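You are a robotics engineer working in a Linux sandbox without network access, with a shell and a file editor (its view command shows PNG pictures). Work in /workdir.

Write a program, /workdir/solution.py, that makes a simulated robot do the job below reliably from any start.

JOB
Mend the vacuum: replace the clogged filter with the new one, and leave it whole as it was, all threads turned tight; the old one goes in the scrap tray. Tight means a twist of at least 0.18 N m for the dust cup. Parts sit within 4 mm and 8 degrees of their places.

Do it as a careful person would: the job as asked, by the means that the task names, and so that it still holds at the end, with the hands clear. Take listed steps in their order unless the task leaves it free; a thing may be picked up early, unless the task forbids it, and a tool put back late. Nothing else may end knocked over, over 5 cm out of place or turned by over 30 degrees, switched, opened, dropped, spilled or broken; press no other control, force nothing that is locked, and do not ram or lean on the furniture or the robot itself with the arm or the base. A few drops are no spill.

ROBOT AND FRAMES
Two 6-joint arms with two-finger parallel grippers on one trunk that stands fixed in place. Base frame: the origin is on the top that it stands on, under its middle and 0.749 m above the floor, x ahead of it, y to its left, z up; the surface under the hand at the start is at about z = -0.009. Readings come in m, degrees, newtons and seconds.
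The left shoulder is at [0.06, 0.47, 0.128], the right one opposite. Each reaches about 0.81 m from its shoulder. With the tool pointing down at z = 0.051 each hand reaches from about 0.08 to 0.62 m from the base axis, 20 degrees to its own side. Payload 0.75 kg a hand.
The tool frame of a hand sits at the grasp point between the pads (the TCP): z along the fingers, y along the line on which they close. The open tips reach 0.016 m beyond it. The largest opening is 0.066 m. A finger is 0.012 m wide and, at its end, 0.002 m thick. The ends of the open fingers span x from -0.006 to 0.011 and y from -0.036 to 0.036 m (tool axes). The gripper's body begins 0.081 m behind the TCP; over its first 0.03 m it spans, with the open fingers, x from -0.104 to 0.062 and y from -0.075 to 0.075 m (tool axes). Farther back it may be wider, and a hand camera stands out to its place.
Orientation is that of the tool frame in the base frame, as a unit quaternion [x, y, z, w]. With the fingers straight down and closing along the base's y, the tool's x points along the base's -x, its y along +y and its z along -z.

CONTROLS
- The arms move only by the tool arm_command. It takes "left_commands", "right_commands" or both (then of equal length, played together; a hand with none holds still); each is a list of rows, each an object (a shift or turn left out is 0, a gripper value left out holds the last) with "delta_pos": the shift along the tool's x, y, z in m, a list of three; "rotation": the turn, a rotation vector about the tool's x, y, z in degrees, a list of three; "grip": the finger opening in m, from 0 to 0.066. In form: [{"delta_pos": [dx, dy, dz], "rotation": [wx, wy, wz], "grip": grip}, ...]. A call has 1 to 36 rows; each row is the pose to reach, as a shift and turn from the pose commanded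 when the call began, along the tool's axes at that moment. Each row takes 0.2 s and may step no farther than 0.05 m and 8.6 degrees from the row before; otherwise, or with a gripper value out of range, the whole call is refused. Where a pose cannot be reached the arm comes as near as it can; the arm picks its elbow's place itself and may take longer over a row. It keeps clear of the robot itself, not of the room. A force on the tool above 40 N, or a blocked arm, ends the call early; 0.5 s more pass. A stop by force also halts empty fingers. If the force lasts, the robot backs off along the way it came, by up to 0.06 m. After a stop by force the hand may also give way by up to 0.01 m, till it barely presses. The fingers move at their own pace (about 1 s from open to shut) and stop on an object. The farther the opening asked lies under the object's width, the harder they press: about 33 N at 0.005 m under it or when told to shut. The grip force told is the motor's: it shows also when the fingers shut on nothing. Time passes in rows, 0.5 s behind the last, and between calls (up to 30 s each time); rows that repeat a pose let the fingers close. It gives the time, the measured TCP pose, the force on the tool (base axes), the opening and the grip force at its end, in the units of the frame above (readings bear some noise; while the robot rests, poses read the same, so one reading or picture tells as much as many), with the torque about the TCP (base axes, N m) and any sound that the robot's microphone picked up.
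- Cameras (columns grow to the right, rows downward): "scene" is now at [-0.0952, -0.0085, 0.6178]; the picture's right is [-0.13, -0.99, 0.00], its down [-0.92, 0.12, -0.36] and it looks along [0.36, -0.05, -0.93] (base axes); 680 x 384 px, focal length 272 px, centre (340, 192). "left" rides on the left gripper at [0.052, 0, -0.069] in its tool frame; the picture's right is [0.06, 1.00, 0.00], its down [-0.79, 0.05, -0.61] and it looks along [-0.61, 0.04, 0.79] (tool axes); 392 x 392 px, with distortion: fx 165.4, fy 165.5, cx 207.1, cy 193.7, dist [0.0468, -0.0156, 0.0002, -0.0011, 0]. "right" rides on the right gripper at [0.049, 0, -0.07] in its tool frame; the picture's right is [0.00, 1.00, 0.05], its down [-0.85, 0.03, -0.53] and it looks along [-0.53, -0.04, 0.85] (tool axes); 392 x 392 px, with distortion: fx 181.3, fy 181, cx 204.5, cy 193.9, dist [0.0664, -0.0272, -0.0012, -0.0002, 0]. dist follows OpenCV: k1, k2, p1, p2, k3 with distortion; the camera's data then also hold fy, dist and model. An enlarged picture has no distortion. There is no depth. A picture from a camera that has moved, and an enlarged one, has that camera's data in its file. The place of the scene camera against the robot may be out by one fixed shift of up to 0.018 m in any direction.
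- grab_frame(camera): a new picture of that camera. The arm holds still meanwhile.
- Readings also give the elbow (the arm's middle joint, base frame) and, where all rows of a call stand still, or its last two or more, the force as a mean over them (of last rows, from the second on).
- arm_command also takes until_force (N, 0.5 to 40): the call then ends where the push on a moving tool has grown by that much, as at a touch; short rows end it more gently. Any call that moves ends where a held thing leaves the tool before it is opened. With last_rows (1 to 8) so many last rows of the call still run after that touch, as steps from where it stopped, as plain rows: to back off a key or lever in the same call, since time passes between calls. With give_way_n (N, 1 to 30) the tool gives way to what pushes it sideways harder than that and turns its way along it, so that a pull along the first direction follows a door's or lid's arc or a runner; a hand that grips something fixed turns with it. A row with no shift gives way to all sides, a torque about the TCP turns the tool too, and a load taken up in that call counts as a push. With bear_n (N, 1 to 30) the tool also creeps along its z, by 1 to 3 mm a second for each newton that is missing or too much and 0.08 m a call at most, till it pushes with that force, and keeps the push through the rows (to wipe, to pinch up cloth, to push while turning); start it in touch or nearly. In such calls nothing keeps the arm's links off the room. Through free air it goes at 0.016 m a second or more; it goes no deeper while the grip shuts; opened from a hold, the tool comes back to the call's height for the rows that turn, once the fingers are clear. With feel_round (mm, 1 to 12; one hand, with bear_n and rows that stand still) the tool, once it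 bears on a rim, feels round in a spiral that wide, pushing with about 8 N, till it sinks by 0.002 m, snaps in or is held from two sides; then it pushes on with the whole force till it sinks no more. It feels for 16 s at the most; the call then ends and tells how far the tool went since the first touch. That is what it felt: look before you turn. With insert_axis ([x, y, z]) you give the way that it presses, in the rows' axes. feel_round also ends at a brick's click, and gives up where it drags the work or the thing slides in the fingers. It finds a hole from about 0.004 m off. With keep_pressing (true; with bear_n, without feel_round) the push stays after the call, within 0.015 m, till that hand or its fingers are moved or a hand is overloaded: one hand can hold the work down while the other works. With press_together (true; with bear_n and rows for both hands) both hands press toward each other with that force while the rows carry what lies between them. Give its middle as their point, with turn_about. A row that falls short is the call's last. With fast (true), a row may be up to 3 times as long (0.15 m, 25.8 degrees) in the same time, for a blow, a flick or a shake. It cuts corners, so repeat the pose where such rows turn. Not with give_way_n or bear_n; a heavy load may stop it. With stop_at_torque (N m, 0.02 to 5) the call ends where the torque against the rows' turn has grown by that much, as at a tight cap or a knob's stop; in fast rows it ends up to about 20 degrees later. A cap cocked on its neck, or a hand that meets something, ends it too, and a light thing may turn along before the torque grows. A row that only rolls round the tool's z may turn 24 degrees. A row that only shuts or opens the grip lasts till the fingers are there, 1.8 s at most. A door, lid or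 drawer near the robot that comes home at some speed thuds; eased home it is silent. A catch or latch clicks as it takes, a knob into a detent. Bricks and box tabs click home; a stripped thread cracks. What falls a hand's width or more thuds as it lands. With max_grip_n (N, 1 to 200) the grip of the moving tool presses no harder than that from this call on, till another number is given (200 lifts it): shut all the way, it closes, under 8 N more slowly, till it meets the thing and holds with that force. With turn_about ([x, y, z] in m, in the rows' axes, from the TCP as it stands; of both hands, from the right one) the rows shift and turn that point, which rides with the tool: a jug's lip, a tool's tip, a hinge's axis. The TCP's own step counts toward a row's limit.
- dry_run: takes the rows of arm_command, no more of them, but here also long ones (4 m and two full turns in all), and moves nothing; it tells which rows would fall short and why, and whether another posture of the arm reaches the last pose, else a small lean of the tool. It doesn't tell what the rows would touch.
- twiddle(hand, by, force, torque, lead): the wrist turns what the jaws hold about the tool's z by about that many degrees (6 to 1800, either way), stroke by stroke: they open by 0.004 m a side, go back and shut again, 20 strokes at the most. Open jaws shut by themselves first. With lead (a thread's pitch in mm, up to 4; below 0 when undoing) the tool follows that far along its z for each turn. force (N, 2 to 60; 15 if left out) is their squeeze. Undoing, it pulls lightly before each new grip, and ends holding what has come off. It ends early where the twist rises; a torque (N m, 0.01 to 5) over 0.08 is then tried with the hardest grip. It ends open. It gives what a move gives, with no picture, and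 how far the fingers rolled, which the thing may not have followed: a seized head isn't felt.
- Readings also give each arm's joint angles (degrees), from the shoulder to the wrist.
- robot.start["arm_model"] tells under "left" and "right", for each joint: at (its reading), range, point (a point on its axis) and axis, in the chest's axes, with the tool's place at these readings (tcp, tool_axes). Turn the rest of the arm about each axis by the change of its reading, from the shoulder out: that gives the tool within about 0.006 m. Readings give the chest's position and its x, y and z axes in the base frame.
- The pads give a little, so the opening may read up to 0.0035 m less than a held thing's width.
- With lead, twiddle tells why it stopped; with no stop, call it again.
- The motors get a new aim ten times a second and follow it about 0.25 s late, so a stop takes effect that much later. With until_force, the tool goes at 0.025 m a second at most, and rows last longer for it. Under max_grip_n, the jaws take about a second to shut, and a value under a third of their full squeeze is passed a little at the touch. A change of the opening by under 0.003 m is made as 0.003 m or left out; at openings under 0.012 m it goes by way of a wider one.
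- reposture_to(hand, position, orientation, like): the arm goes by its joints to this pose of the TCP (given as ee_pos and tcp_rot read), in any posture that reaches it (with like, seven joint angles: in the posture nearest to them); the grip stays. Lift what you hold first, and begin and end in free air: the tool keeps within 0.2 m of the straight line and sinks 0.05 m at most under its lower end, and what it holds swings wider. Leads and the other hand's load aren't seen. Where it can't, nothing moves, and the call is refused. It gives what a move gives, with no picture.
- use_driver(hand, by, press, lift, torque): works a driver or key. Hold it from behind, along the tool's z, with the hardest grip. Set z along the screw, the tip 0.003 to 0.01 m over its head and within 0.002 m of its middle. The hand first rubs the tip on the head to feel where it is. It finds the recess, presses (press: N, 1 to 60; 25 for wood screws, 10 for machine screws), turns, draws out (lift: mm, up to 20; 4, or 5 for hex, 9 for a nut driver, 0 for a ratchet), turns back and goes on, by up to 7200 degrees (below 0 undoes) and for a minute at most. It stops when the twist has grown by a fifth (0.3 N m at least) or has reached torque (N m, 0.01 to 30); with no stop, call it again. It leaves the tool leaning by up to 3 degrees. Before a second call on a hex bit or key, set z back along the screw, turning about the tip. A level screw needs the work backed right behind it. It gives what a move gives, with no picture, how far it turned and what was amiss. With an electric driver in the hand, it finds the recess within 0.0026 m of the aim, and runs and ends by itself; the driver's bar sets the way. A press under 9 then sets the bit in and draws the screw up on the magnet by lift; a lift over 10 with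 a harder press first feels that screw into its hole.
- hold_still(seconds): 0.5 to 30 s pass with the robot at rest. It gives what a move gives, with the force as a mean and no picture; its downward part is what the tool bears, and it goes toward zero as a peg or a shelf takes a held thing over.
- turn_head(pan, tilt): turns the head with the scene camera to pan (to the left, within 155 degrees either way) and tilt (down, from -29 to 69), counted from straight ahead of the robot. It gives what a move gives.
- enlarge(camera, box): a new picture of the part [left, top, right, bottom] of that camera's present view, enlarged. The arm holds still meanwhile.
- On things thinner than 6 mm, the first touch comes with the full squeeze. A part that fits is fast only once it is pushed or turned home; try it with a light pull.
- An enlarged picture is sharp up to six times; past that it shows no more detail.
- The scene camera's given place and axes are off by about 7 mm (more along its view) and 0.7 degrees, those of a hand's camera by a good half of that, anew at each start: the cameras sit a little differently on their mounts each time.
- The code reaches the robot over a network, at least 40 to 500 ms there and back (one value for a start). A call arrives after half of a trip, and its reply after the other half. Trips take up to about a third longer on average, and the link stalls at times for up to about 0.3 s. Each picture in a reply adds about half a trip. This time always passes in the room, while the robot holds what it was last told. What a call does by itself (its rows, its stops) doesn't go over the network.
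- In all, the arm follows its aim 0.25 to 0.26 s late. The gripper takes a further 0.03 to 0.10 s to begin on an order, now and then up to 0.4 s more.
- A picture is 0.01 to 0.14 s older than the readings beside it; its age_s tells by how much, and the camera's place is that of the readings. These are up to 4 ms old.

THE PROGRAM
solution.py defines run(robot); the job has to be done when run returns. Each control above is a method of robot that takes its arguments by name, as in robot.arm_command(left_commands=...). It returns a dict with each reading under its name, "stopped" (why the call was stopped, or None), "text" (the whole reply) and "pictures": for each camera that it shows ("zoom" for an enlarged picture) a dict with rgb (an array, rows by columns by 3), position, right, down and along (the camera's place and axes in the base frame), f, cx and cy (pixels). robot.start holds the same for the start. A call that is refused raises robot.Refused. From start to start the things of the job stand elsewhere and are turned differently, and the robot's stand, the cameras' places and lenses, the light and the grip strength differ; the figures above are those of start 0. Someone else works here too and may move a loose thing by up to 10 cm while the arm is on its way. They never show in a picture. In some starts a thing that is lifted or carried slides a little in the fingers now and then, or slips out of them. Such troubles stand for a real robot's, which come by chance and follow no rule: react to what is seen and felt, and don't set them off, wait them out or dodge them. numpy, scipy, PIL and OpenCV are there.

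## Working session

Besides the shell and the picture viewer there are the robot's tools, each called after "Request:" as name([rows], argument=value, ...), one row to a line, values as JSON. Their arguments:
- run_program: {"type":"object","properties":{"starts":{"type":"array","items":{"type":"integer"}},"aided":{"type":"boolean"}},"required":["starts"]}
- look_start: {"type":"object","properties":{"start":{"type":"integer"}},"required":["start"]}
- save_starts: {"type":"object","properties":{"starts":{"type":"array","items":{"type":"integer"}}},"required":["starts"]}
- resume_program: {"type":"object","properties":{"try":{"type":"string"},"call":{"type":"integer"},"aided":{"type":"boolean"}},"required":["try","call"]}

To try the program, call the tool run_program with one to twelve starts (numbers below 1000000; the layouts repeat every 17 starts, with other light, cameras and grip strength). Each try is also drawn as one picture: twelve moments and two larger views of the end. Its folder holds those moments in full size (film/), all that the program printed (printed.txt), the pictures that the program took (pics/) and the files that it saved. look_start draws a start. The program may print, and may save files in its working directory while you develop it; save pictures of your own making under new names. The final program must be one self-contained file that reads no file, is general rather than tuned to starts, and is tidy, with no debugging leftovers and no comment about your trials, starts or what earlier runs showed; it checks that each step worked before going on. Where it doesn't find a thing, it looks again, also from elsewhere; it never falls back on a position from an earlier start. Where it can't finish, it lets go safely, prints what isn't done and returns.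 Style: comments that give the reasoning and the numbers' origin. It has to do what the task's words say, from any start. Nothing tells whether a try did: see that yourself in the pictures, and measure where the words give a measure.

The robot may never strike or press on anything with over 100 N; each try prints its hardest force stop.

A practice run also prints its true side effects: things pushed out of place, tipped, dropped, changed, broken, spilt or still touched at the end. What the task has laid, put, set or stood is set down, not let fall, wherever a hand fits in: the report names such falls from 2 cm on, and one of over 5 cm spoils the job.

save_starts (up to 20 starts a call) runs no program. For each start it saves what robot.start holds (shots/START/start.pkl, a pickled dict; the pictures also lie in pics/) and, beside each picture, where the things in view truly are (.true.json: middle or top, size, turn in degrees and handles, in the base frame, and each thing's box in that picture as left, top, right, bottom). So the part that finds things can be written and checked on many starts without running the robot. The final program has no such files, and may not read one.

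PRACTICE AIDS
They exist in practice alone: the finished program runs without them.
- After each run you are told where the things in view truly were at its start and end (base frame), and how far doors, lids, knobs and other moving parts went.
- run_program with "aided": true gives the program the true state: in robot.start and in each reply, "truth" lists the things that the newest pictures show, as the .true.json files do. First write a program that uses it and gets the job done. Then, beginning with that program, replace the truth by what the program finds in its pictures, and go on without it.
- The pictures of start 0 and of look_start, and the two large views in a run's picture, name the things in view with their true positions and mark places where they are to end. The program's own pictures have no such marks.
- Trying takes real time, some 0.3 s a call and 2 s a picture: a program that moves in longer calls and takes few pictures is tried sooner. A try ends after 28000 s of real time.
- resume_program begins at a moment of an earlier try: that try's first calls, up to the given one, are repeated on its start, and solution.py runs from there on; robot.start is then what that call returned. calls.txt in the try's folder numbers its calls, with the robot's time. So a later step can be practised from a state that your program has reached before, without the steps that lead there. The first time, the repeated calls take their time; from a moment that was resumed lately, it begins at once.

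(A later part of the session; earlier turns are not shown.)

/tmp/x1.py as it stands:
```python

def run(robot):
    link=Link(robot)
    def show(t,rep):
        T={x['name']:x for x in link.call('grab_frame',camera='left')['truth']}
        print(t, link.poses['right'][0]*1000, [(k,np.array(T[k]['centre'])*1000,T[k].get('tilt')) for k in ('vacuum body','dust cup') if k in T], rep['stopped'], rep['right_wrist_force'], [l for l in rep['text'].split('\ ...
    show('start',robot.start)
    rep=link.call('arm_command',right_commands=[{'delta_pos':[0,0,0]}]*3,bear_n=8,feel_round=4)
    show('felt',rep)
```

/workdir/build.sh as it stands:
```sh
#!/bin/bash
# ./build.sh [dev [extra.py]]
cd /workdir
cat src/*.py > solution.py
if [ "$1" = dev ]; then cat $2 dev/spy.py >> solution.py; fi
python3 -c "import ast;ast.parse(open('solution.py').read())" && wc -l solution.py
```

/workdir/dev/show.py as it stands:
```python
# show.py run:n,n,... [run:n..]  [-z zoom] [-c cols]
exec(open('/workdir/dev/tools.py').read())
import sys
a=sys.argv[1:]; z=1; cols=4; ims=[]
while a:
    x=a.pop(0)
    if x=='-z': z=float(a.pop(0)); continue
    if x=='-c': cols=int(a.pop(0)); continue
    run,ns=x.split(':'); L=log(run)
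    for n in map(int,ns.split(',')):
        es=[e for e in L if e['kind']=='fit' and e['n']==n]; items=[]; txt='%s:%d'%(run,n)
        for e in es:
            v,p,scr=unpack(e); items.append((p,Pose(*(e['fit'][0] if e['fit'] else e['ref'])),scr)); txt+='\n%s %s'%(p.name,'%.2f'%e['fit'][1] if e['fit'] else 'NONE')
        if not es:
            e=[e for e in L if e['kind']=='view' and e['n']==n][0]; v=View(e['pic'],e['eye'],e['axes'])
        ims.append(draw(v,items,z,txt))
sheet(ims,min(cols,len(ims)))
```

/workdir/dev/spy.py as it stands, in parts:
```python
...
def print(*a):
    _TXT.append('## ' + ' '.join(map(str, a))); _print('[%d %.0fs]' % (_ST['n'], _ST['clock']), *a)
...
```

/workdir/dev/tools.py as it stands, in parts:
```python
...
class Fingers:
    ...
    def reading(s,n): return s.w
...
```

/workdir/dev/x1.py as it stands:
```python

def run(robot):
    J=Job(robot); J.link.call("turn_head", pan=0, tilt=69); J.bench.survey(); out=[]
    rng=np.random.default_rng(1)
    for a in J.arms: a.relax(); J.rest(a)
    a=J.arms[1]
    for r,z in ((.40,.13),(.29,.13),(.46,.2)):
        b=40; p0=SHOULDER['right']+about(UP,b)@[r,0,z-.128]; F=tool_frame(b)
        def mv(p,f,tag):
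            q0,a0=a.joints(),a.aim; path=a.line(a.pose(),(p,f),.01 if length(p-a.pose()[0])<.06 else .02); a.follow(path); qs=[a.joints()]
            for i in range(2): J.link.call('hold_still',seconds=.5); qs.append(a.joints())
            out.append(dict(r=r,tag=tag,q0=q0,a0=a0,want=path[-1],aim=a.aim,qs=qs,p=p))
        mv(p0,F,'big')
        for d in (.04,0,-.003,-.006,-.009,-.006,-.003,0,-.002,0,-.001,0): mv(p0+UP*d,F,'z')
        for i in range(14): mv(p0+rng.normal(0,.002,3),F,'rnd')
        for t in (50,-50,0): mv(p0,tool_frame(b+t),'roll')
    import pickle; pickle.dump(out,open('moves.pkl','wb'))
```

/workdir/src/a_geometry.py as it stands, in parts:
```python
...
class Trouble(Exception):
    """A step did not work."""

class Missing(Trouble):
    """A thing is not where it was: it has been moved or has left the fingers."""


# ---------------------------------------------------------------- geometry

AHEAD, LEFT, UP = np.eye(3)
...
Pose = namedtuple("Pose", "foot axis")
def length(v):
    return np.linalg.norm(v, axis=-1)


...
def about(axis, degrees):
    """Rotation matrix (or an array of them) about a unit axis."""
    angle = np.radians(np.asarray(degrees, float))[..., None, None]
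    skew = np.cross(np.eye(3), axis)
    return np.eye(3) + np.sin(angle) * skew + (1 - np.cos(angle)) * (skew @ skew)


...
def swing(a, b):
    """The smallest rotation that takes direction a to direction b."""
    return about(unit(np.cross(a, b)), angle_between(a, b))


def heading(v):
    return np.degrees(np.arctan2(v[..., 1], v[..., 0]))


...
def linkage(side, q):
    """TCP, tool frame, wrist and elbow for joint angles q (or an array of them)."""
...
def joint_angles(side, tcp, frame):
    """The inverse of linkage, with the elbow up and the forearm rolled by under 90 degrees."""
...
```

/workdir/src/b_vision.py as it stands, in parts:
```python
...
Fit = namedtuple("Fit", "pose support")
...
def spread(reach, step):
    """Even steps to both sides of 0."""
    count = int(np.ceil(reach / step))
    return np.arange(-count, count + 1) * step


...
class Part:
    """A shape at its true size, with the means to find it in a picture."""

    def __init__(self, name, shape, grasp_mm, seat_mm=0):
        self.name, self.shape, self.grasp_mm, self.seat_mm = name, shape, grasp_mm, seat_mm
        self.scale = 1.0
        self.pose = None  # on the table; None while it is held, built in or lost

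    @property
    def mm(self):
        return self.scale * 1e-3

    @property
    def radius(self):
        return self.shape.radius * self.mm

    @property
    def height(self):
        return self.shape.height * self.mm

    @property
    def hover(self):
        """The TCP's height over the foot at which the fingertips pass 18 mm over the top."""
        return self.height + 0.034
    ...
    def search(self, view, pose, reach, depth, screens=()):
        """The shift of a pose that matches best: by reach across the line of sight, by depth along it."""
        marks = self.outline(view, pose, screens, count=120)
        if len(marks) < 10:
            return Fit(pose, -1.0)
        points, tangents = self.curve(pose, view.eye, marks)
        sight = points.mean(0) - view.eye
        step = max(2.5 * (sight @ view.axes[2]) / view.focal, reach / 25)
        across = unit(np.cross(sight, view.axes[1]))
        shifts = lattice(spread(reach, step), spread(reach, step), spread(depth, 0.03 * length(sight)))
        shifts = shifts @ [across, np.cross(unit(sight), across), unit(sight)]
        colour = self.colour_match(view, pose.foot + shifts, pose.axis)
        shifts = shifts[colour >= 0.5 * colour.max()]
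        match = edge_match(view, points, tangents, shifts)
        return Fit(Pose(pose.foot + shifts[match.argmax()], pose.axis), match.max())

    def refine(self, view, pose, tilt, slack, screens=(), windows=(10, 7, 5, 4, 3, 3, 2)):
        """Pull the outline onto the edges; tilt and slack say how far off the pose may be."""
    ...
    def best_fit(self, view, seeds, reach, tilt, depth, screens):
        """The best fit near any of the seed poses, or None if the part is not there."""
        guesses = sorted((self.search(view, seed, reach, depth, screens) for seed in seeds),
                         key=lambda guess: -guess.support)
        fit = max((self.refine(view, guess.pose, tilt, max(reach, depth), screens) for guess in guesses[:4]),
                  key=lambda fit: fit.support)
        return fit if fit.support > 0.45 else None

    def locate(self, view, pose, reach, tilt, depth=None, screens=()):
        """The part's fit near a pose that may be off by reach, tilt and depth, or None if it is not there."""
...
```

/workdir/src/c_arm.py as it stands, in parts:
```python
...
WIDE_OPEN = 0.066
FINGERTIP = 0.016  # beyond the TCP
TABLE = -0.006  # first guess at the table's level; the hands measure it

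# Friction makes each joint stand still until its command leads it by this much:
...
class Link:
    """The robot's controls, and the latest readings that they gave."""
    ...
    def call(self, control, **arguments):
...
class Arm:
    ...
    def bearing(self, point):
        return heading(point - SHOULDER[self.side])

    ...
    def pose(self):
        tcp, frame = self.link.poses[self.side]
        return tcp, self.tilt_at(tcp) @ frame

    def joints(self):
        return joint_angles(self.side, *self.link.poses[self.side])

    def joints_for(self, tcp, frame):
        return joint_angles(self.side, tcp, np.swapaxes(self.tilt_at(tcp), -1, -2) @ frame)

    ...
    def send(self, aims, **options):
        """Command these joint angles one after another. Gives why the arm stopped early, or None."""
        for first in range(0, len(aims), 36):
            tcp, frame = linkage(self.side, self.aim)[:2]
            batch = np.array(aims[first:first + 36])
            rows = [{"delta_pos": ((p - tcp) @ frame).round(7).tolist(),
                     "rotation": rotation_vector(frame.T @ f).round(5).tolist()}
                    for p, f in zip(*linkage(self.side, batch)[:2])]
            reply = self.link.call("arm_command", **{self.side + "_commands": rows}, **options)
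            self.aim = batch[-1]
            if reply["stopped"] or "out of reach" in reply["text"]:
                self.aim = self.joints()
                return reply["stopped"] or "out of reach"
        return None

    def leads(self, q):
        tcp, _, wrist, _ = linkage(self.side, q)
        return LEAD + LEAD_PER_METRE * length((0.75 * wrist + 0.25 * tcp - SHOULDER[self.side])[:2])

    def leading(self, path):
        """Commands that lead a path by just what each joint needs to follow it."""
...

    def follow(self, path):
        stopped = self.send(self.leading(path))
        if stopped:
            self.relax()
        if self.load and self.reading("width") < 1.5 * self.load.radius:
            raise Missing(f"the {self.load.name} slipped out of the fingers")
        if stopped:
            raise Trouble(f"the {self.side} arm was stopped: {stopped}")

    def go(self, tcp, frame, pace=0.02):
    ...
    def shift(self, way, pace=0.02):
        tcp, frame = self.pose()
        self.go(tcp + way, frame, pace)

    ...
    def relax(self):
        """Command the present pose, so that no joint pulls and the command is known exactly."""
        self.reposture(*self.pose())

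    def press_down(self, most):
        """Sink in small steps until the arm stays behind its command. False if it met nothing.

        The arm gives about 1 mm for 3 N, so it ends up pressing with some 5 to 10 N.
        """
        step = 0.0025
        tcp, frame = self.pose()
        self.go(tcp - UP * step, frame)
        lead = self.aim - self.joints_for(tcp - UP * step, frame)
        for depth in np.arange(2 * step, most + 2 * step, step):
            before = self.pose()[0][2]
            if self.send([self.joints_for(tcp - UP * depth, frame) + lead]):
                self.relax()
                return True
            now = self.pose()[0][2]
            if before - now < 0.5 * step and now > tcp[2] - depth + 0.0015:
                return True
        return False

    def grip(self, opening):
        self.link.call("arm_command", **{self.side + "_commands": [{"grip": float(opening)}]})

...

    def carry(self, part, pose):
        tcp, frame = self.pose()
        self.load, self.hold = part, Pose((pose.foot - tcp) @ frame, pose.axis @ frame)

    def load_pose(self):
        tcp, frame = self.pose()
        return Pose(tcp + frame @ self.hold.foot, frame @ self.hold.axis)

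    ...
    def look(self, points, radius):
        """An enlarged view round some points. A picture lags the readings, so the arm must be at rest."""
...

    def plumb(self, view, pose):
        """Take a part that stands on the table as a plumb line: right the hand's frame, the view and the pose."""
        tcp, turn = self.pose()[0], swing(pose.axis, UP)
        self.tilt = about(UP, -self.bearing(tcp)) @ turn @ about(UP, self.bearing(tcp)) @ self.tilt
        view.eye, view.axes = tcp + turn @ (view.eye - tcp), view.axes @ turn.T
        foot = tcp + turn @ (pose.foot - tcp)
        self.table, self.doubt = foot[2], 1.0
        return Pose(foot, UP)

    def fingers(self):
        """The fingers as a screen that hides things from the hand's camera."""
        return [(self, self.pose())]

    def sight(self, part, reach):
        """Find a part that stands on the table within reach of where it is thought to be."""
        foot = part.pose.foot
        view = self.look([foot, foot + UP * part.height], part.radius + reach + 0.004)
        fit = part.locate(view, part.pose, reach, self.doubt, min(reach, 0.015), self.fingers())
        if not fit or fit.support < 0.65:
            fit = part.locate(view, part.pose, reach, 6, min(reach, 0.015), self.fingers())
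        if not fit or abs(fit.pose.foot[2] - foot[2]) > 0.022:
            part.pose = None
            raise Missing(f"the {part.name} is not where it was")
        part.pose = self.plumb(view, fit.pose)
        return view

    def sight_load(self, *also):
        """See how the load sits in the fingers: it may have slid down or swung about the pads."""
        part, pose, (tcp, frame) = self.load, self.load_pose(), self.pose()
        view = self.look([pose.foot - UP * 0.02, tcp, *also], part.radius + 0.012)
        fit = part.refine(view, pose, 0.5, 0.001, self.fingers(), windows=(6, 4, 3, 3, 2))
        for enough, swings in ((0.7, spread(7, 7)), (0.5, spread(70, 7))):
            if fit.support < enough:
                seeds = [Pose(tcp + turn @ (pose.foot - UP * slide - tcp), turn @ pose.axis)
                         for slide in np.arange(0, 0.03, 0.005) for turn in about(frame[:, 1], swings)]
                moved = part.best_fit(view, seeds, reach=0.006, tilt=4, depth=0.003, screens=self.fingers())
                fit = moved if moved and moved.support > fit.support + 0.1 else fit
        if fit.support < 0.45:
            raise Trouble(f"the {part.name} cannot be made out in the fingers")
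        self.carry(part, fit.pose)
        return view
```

```bash
cd /workdir && cat > /tmp/xbase.py <<'E'

class XArm(Arm):
    def __init__(self, link, side):
        self.link, self.side = link, side; self.aim=self.joints(); self.tilt=np.eye(3); self.load=None
def xsetup(robot,side):
    link=Link(robot); w=XArm(link,side)
    def show(t):
        r=link.readings
        T={x['name']:x for x in r.get('truth') or []}
        if 'dust cup' not in T: T={x['name']:x for x in link.call('grab_frame',camera='left')['truth']}
        print(t, np.round(w.pose()[0]*1000,1), 'q6 %.0f'%w.joints()[5], [(np.round(np.array(T[k]['centre'])*1000),T[k].get('yaw'),T[k].get('tilt')) for k in ('vacuum body','dust cup') if k in T], (r['stopped'] or '')[:60], 'Fz',w.reading('wrist_force')[2],'T',w.reading('torque')[2],'w',w.reading('width'))
    def twist(degrees, rise=0, **options):
        tcp, frame = linkage(w.side, w.aim)[:2]
        t = np.linspace(0, 1, int(abs(degrees) / 7) + 3)[1:]
        s=w.send(joint_angles(w.side, tcp + UP * rise * t[:, None], frame @ about(UP, t*degrees)), **options)
        show('twist %d'%degrees)
        if s: w.relax()
        return s
    return link,w,show,twist
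E
cat /tmp/xbase.py > /tmp/x1.py; cat >> /tmp/x1.py <<'E'
def run(robot):
    link,w,show,twist=xsetup(robot,'left')
    show('start'); w.relax(); show('relaxed')
    w.shift(UP*0.008); show('A: straight up')
    w.press_down(0.015); show('down')
    twist(-40,stop_at_torque=0.15)
    w.shift(UP*0.008); show('B: up after back turn')
    w.press_down(0.015); show('down')
    w.relax(); w.shift(UP*0.001); show('light pull')
    twist(-30,0.0003,stop_at_torque=0.15)
    w.press_down(0.015); show('down')
    twist(90,-0.0007,stop_at_torque=0.15)
    w.shift(UP*0.008); show('C: up after 90 forward')
    w.shift(-UP*0.002); show('back')
    twist(-60,0.0005,stop_at_torque=0.15)
    twist(-50,0.0005,stop_at_torque=0.15)
    w.shift(UP*0.008); show('D: up after 110 back')
E
./build.sh dev /tmp/x1.py
```

```text
1652 solution.py
```

Request:
resume_program(try="016_start0", call=280, aided=true)

```text
start 0: the program ran to its end; ended at 487 s after 24 calls; force stops 0; side effects: kv body is still touched; kv cup is still touched; picture: runs/019_start0/film.png
truly, at the start (base frame, m): vacuum body middle [0.078, 0.271, 0.038], turned 139.0 degrees; new filter middle [0.064, 0.133, 0.015], turned -154.0 degrees; steel filter cage middle [0.078, 0.271, 0.108], turned 139.0 degrees; dust cup middle [0.078, 0.271, 0.127], turned -139.0 degrees; clogged filter middle [0.078, 0.271, 0.101], turned 139.0 degrees; scrap tray inside top [0.081, -0.281, -0.005], turned 94.0 degrees; scrap tray middle [0.081, -0.281, 0.005], turned 94.0 degrees
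truly, at the end (base frame, m): vacuum body middle [0.151, 0.102, 0.039], turned 145.0 degrees; new filter middle [0.151, 0.101, 0.101], turned 51.0 degrees; steel filter cage middle [0.152, 0.1, 0.108], turned 144.0 degrees; dust cup middle [0.152, 0.101, 0.139], turned 52.0 degrees; clogged filter middle [0.315, -0.002, 0.015], turned 177.0 degrees; scrap tray inside top [0.081, -0.281, -0.005], turned 94.0 degrees; scrap tray middle [0.081, -0.281, 0.005], turned 94.0 degrees; vacuum leaflet middle [-0.205, -0.107, 0.122], turned 108.0 degrees
[0 0s] start [162.1 109.7 124.6] q6 24 [(array([152., 104.,  38.]), 140.0, 0), (array([152., 103., 130.]), -2.0, 0)]  Fz 18.1 T -0.04 w 0.0518
[1 453s] relaxed [161.9 109.9 124.5] q6 23 [(array([152., 104.,  38.]), 140.0, 0), (array([152., 104., 130.]), -2.0, 0)]  Fz -8.0 T -0.02 w 0.0517
[2 454s] A: straight up [161.9 109.3 132.3] q6 23 [(array([152., 104.,  38.]), 140.0, 0), (array([152., 103., 138.]), -2.0, 1)]  Fz -7.7 T -0.04 w 0.0517
[6 458s] down [161.7 109.8 124.5] q6 23 [(array([152., 104.,  38.]), 140.0, 0), (array([152., 104., 130.]), -2.0, 0)]  Fz 16.3 T 0.02 w 0.0517
[7 459s] twist -40 [160.7 108.2 124.5] q6 21 [(array([151., 102.,  38.]), 145.0, 0), (array([151., 102., 130.]), 1.0, 0)] stopped in row 3 (left hand): the torque grew by the amount  Fz -3.3 T 0.09 w 0.0517
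[9 462s] B: up after back turn [161.1 107.7 132. ] q6 21 [(array([151., 102.,  40.]), 145.0, 0), (array([151., 101., 138.]), 0.0, 0)]  Fz -8.8 T -0.02 w 0.0517
[13 465s] down [160.7 108.  124.7] q6 21 [(array([151., 102.,  38.]), 145.0, 0), (array([151., 101., 130.]), 1.0, 0)]  Fz 14.1 T 0.01 w 0.0517
[15 468s] light pull [160.7 108.1 125.1] q6 21 [(array([151., 102.,  39.]), 145.0, 0), (array([151., 101., 131.]), 1.0, 1)]  Fz -5.5 T -0.01 w 0.0517
[16 470s] twist -30 [160.7 107.5 125.8] q6 -8 [(array([151., 102.,  39.]), 145.0, 1), (array([151., 101., 131.]), 30.0, 1)]  Fz -5.0 T -0.05 w 0.0517
[18 472s] down [160.9 107.4 124.5] q6 -9 [(array([151., 102.,  38.]), 145.0, 1), (array([152., 101., 130.]), 30.0, 1)]  Fz 17.5 T 0.08 w 0.0517
[19 477s] twist 90 [160.9 107.3 123.5] q6 80 [(array([151., 102.,  38.]), 145.0, 0), (array([151., 101., 129.]), -58.0, 0)]  Fz 12.0 T 0.17 w 0.0517
[20 479s] C: up after 90 forward [160.9 107.6 126.2] q6 81 [(array([150., 103.,  41.]), 145.0, 1), (array([151., 102., 132.]), -58.0, 1)]  Fz -16.5 T -0.04 w 0.0517
[21 480s] back [160.7 107.8 124.6] q6 81 [(array([150., 102.,  39.]), 145.0, 1), (array([151., 102., 130.]), -58.0, 1)]  Fz 7.7 T -0.01 w 0.0517
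[22 483s] twist -60 [161.1 108.  124.5] q6 21 [(array([151., 102.,  39.]), 145.0, 1), (array([152., 101., 130.]), 1.0, 1)]  Fz 6.0 T -0.09 w 0.0517
[23 485s] twist -50 [160.9 107.9 124.5] q6 -29 [(array([151., 102.,  39.]), 145.0, 1), (array([152., 101., 130.]), 51.0, 1)]  Fz 3.7 T -0.09 w 0.0517
[24 486s] D: up after 110 back [161.3 107.4 132.9] q6 -29 [(array([151., 102.,  39.]), 145.0, 1), (array([152., 101., 139.]), 52.0, 1)]  Fz -7.5 T 0.01 w 0.0517
```

```bash
cd /workdir && python3 - <<'E'
import re
def sub(f,a,b):
    s=open(f).read(); assert s.count(a)==1,(f,a,s.count(a)); open(f,'w').write(s.replace(a,b))
f='src/b_vision.py'
sub(f,'''    @property
    def hover(self):
        """The TCP's height over the foot at which the fingertips pass 18 mm over the top."""
        return self.height + 0.034

    def grasp_point(self, pose):
        return pose.foot + pose.axis * self.grasp_mm * self.mm
''','''    def ends(self, pose):
        return np.array([pose.foot, pose.foot + pose.axis * self.height])

    def bottom(self, pose):
        return self.ends(pose)[:, 2].min() - self.radius * length(pose.axis[:2])

    def top(self, pose):
        return self.ends(pose)[:, 2].max() + self.radius * length(pose.axis[:2])

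    def grasp_point(self, pose):
        """On the axis, but high enough for the fingertips to stay off the table."""
        point = pose.foot + pose.axis * self.grasp_mm * self.mm
        return np.r_[point[:2], max(point[2], self.bottom(pose) + 0.021)]
''')
sub(f,"shifts = shifts[colour >= 0.5 * colour.max()]","shifts = shifts[colour >= colour.max() - 0.5]")
f='src/a_geometry.py'
sub(f,'''

class Missing(Trouble):
    """A thing is not where it was: it has been moved or has left the fingers."""
''','')
sub(f,'''def heading(v):''','''def stands(pose):
    return pose.axis[2] > 0.9


def heading(v):''')
f='src/c_arm.py'
sub(f,'''FINGERTIP = 0.016  # beyond the TCP
''','''FINGERTIP = 0.016  # beyond the TCP
HEADROOM = FINGERTIP + 0.018  # from the top of a part to the TCP that hovers over it
''')
sub(f,'''    def follow(self, path):
        stopped = self.send(self.leading(path))
        if stopped:
            self.relax()
        if self.load and self.reading("width") < 1.5 * self.load.radius:
            raise Missing(f"the {self.load.name} slipped out of the fingers")
        if stopped:
            raise Trouble(f"the {self.side} arm was stopped: {stopped}")
''','''    def follow(self, path):
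        stopped = self.send(self.leading(path))
        if stopped:
            raise Trouble(f"the {self.side} arm was stopped: {stopped}")
''')
sub(f,'''            self.aim = batch[-1]
            if reply["stopped"] or "out of reach" in reply["text"]:
                self.aim = self.joints()
                return reply["stopped"] or "out of reach"
        return None
''','''            self.aim = batch[-1]
            stopped = reply["stopped"] or ("out of reach" if "out of reach" in reply["text"] else None)
            if stopped:
                self.relax()
            if self.load and not self.holds(self.load):
                raise Trouble(f"the {self.load.name} slipped out of the fingers")
            if stopped:
                return stopped
        return None
''')
sub(f,'''            if self.send([self.joints_for(tcp - UP * depth, frame) + lead]):
                self.relax()
                return True
''','''            if self.send([self.joints_for(tcp - UP * depth, frame) + lead]):
                return True
''')
sub(f,'''    def grip(self, opening):''','''    def feel_in(self):
        """Press lightly and spiral outward until the load drops into its seat."""
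        self.send([self.aim] * 3, bear_n=8, feel_round=5)
        self.relax()

    def twist(self, degrees, sink=0.0, **options):
        """Roll the wrist clockwise, keeping up any push or pull. True if the turn was cut short."""
        tcp, frame = linkage(self.side, self.aim)[:2]
        t = np.linspace(0, 1, int(abs(degrees) / 7) + 3)[1:]
        return bool(self.send(joint_angles(self.side, tcp - UP * sink * t[:, None], frame @ about(UP, t * degrees)),
                              **options))

    def grip(self, opening):''')
sub(f,'''    def carry(self, part, pose):''','''    def holds(self, part):
        """Whether the opening fits the part. The pads give, so it may read 3.5 mm less."""
        return 1.6 * part.radius < self.reading("width") < 2 * part.radius + 0.004

    def carry(self, part, pose):''')
s=open(f).read()
i=s.index('    def plumb(self, view, pose):')
s=s[:i]+'''    def plumb(self, view, pose):
        """Take a part that stands on the table as a plumb line: right the hand's frame, the view and the pose."""
        tcp, turn = self.pose()[0], swing(pose.axis, UP)
        self.tilt = about(UP, -self.bearing(tcp)) @ turn @ about(UP, self.bearing(tcp)) @ self.tilt
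        self.doubt = 1.0
        view.eye, view.axes = tcp + turn @ (view.eye - tcp), view.axes @ turn.T
        return Pose(tcp + turn @ (pose.foot - tcp), UP)

    def fingers(self):
        """The fingers as a screen that hides things from the hand's camera."""
        return [(self, self.pose())]

    def sight(self, part, reach):
        """Find a part on the table within reach of where it is thought to be. Gives the view of it."""
        pose, best = part.pose, Fit(None, 0.55)
        for margin, tilt in ((reach, self.doubt), (reach + 0.02, 6)):
            view = self.look(part.ends(pose), part.radius + margin + 0.004)
            fit = part.locate(view, pose, margin, tilt if stands(pose) else 15, min(margin, 0.015), self.fingers())
            if fit and fit.support > best.support and abs(part.bottom(fit.pose) - part.bottom(pose)) < 0.022:
                best, best_view = fit, view
            if best.support > 0.65:
                break
        part.pose = best.pose
        if not part.pose:
            raise Trouble(f"the {part.name} is not where it was")
        if stands(pose):
            part.pose = self.plumb(best_view, part.pose)
        self.table = part.bottom(part.pose)
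        return best_view

    def sight_load(self, *also):
        """See how the load sits in the fingers: it may have slid down or swung about the pads."""
        part, pose, (tcp, frame) = self.load, self.load_pose(), self.pose()
        view = self.look([pose.foot - UP * 0.02, tcp, *also], part.radius + 0.012)
        fit = part.refine(view, pose, 0.5, 0.001, self.fingers(), windows=(6, 4, 3, 3, 2))
        for enough, swings in ((0.7, spread(7, 7)), (0.55, spread(70, 7))):
            if fit.support < enough:
                seeds = [Pose(tcp + turn @ (pose.foot - UP * slide - tcp), turn @ pose.axis)
                         for slide in np.arange(0, 0.03, 0.005) for turn in about(frame[:, 1], swings)]
                moved = part.best_fit(view, seeds, reach=0.006, tilt=4, depth=0.003, screens=self.fingers())
                fit = moved if moved and moved.support > fit.support + 0.1 else fit
        if fit.support > 0.45:
            self.carry(part, fit.pose)
        return view


'''
open(f,'w').write(s)
E
grep -n "hover" src/e_plan.py; python3 dev/show.py -z 1.2 -c 3 016_start0:145,222,234 016_start4:123,125,212
```

```text
65:                  for z in (part.grasp_mm * part.mm, part.hover)]
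133:                       for roll in np.linspace(-HALF_STROKE, HALF_STROKE, 5) for z in (0.11, vacuum.hover)]
154:                         for z in (part.grasp_mm * part.mm, part.hover)], (0, 1)) - 0.0005 * lean - 0.00004 * abs(turn)
```

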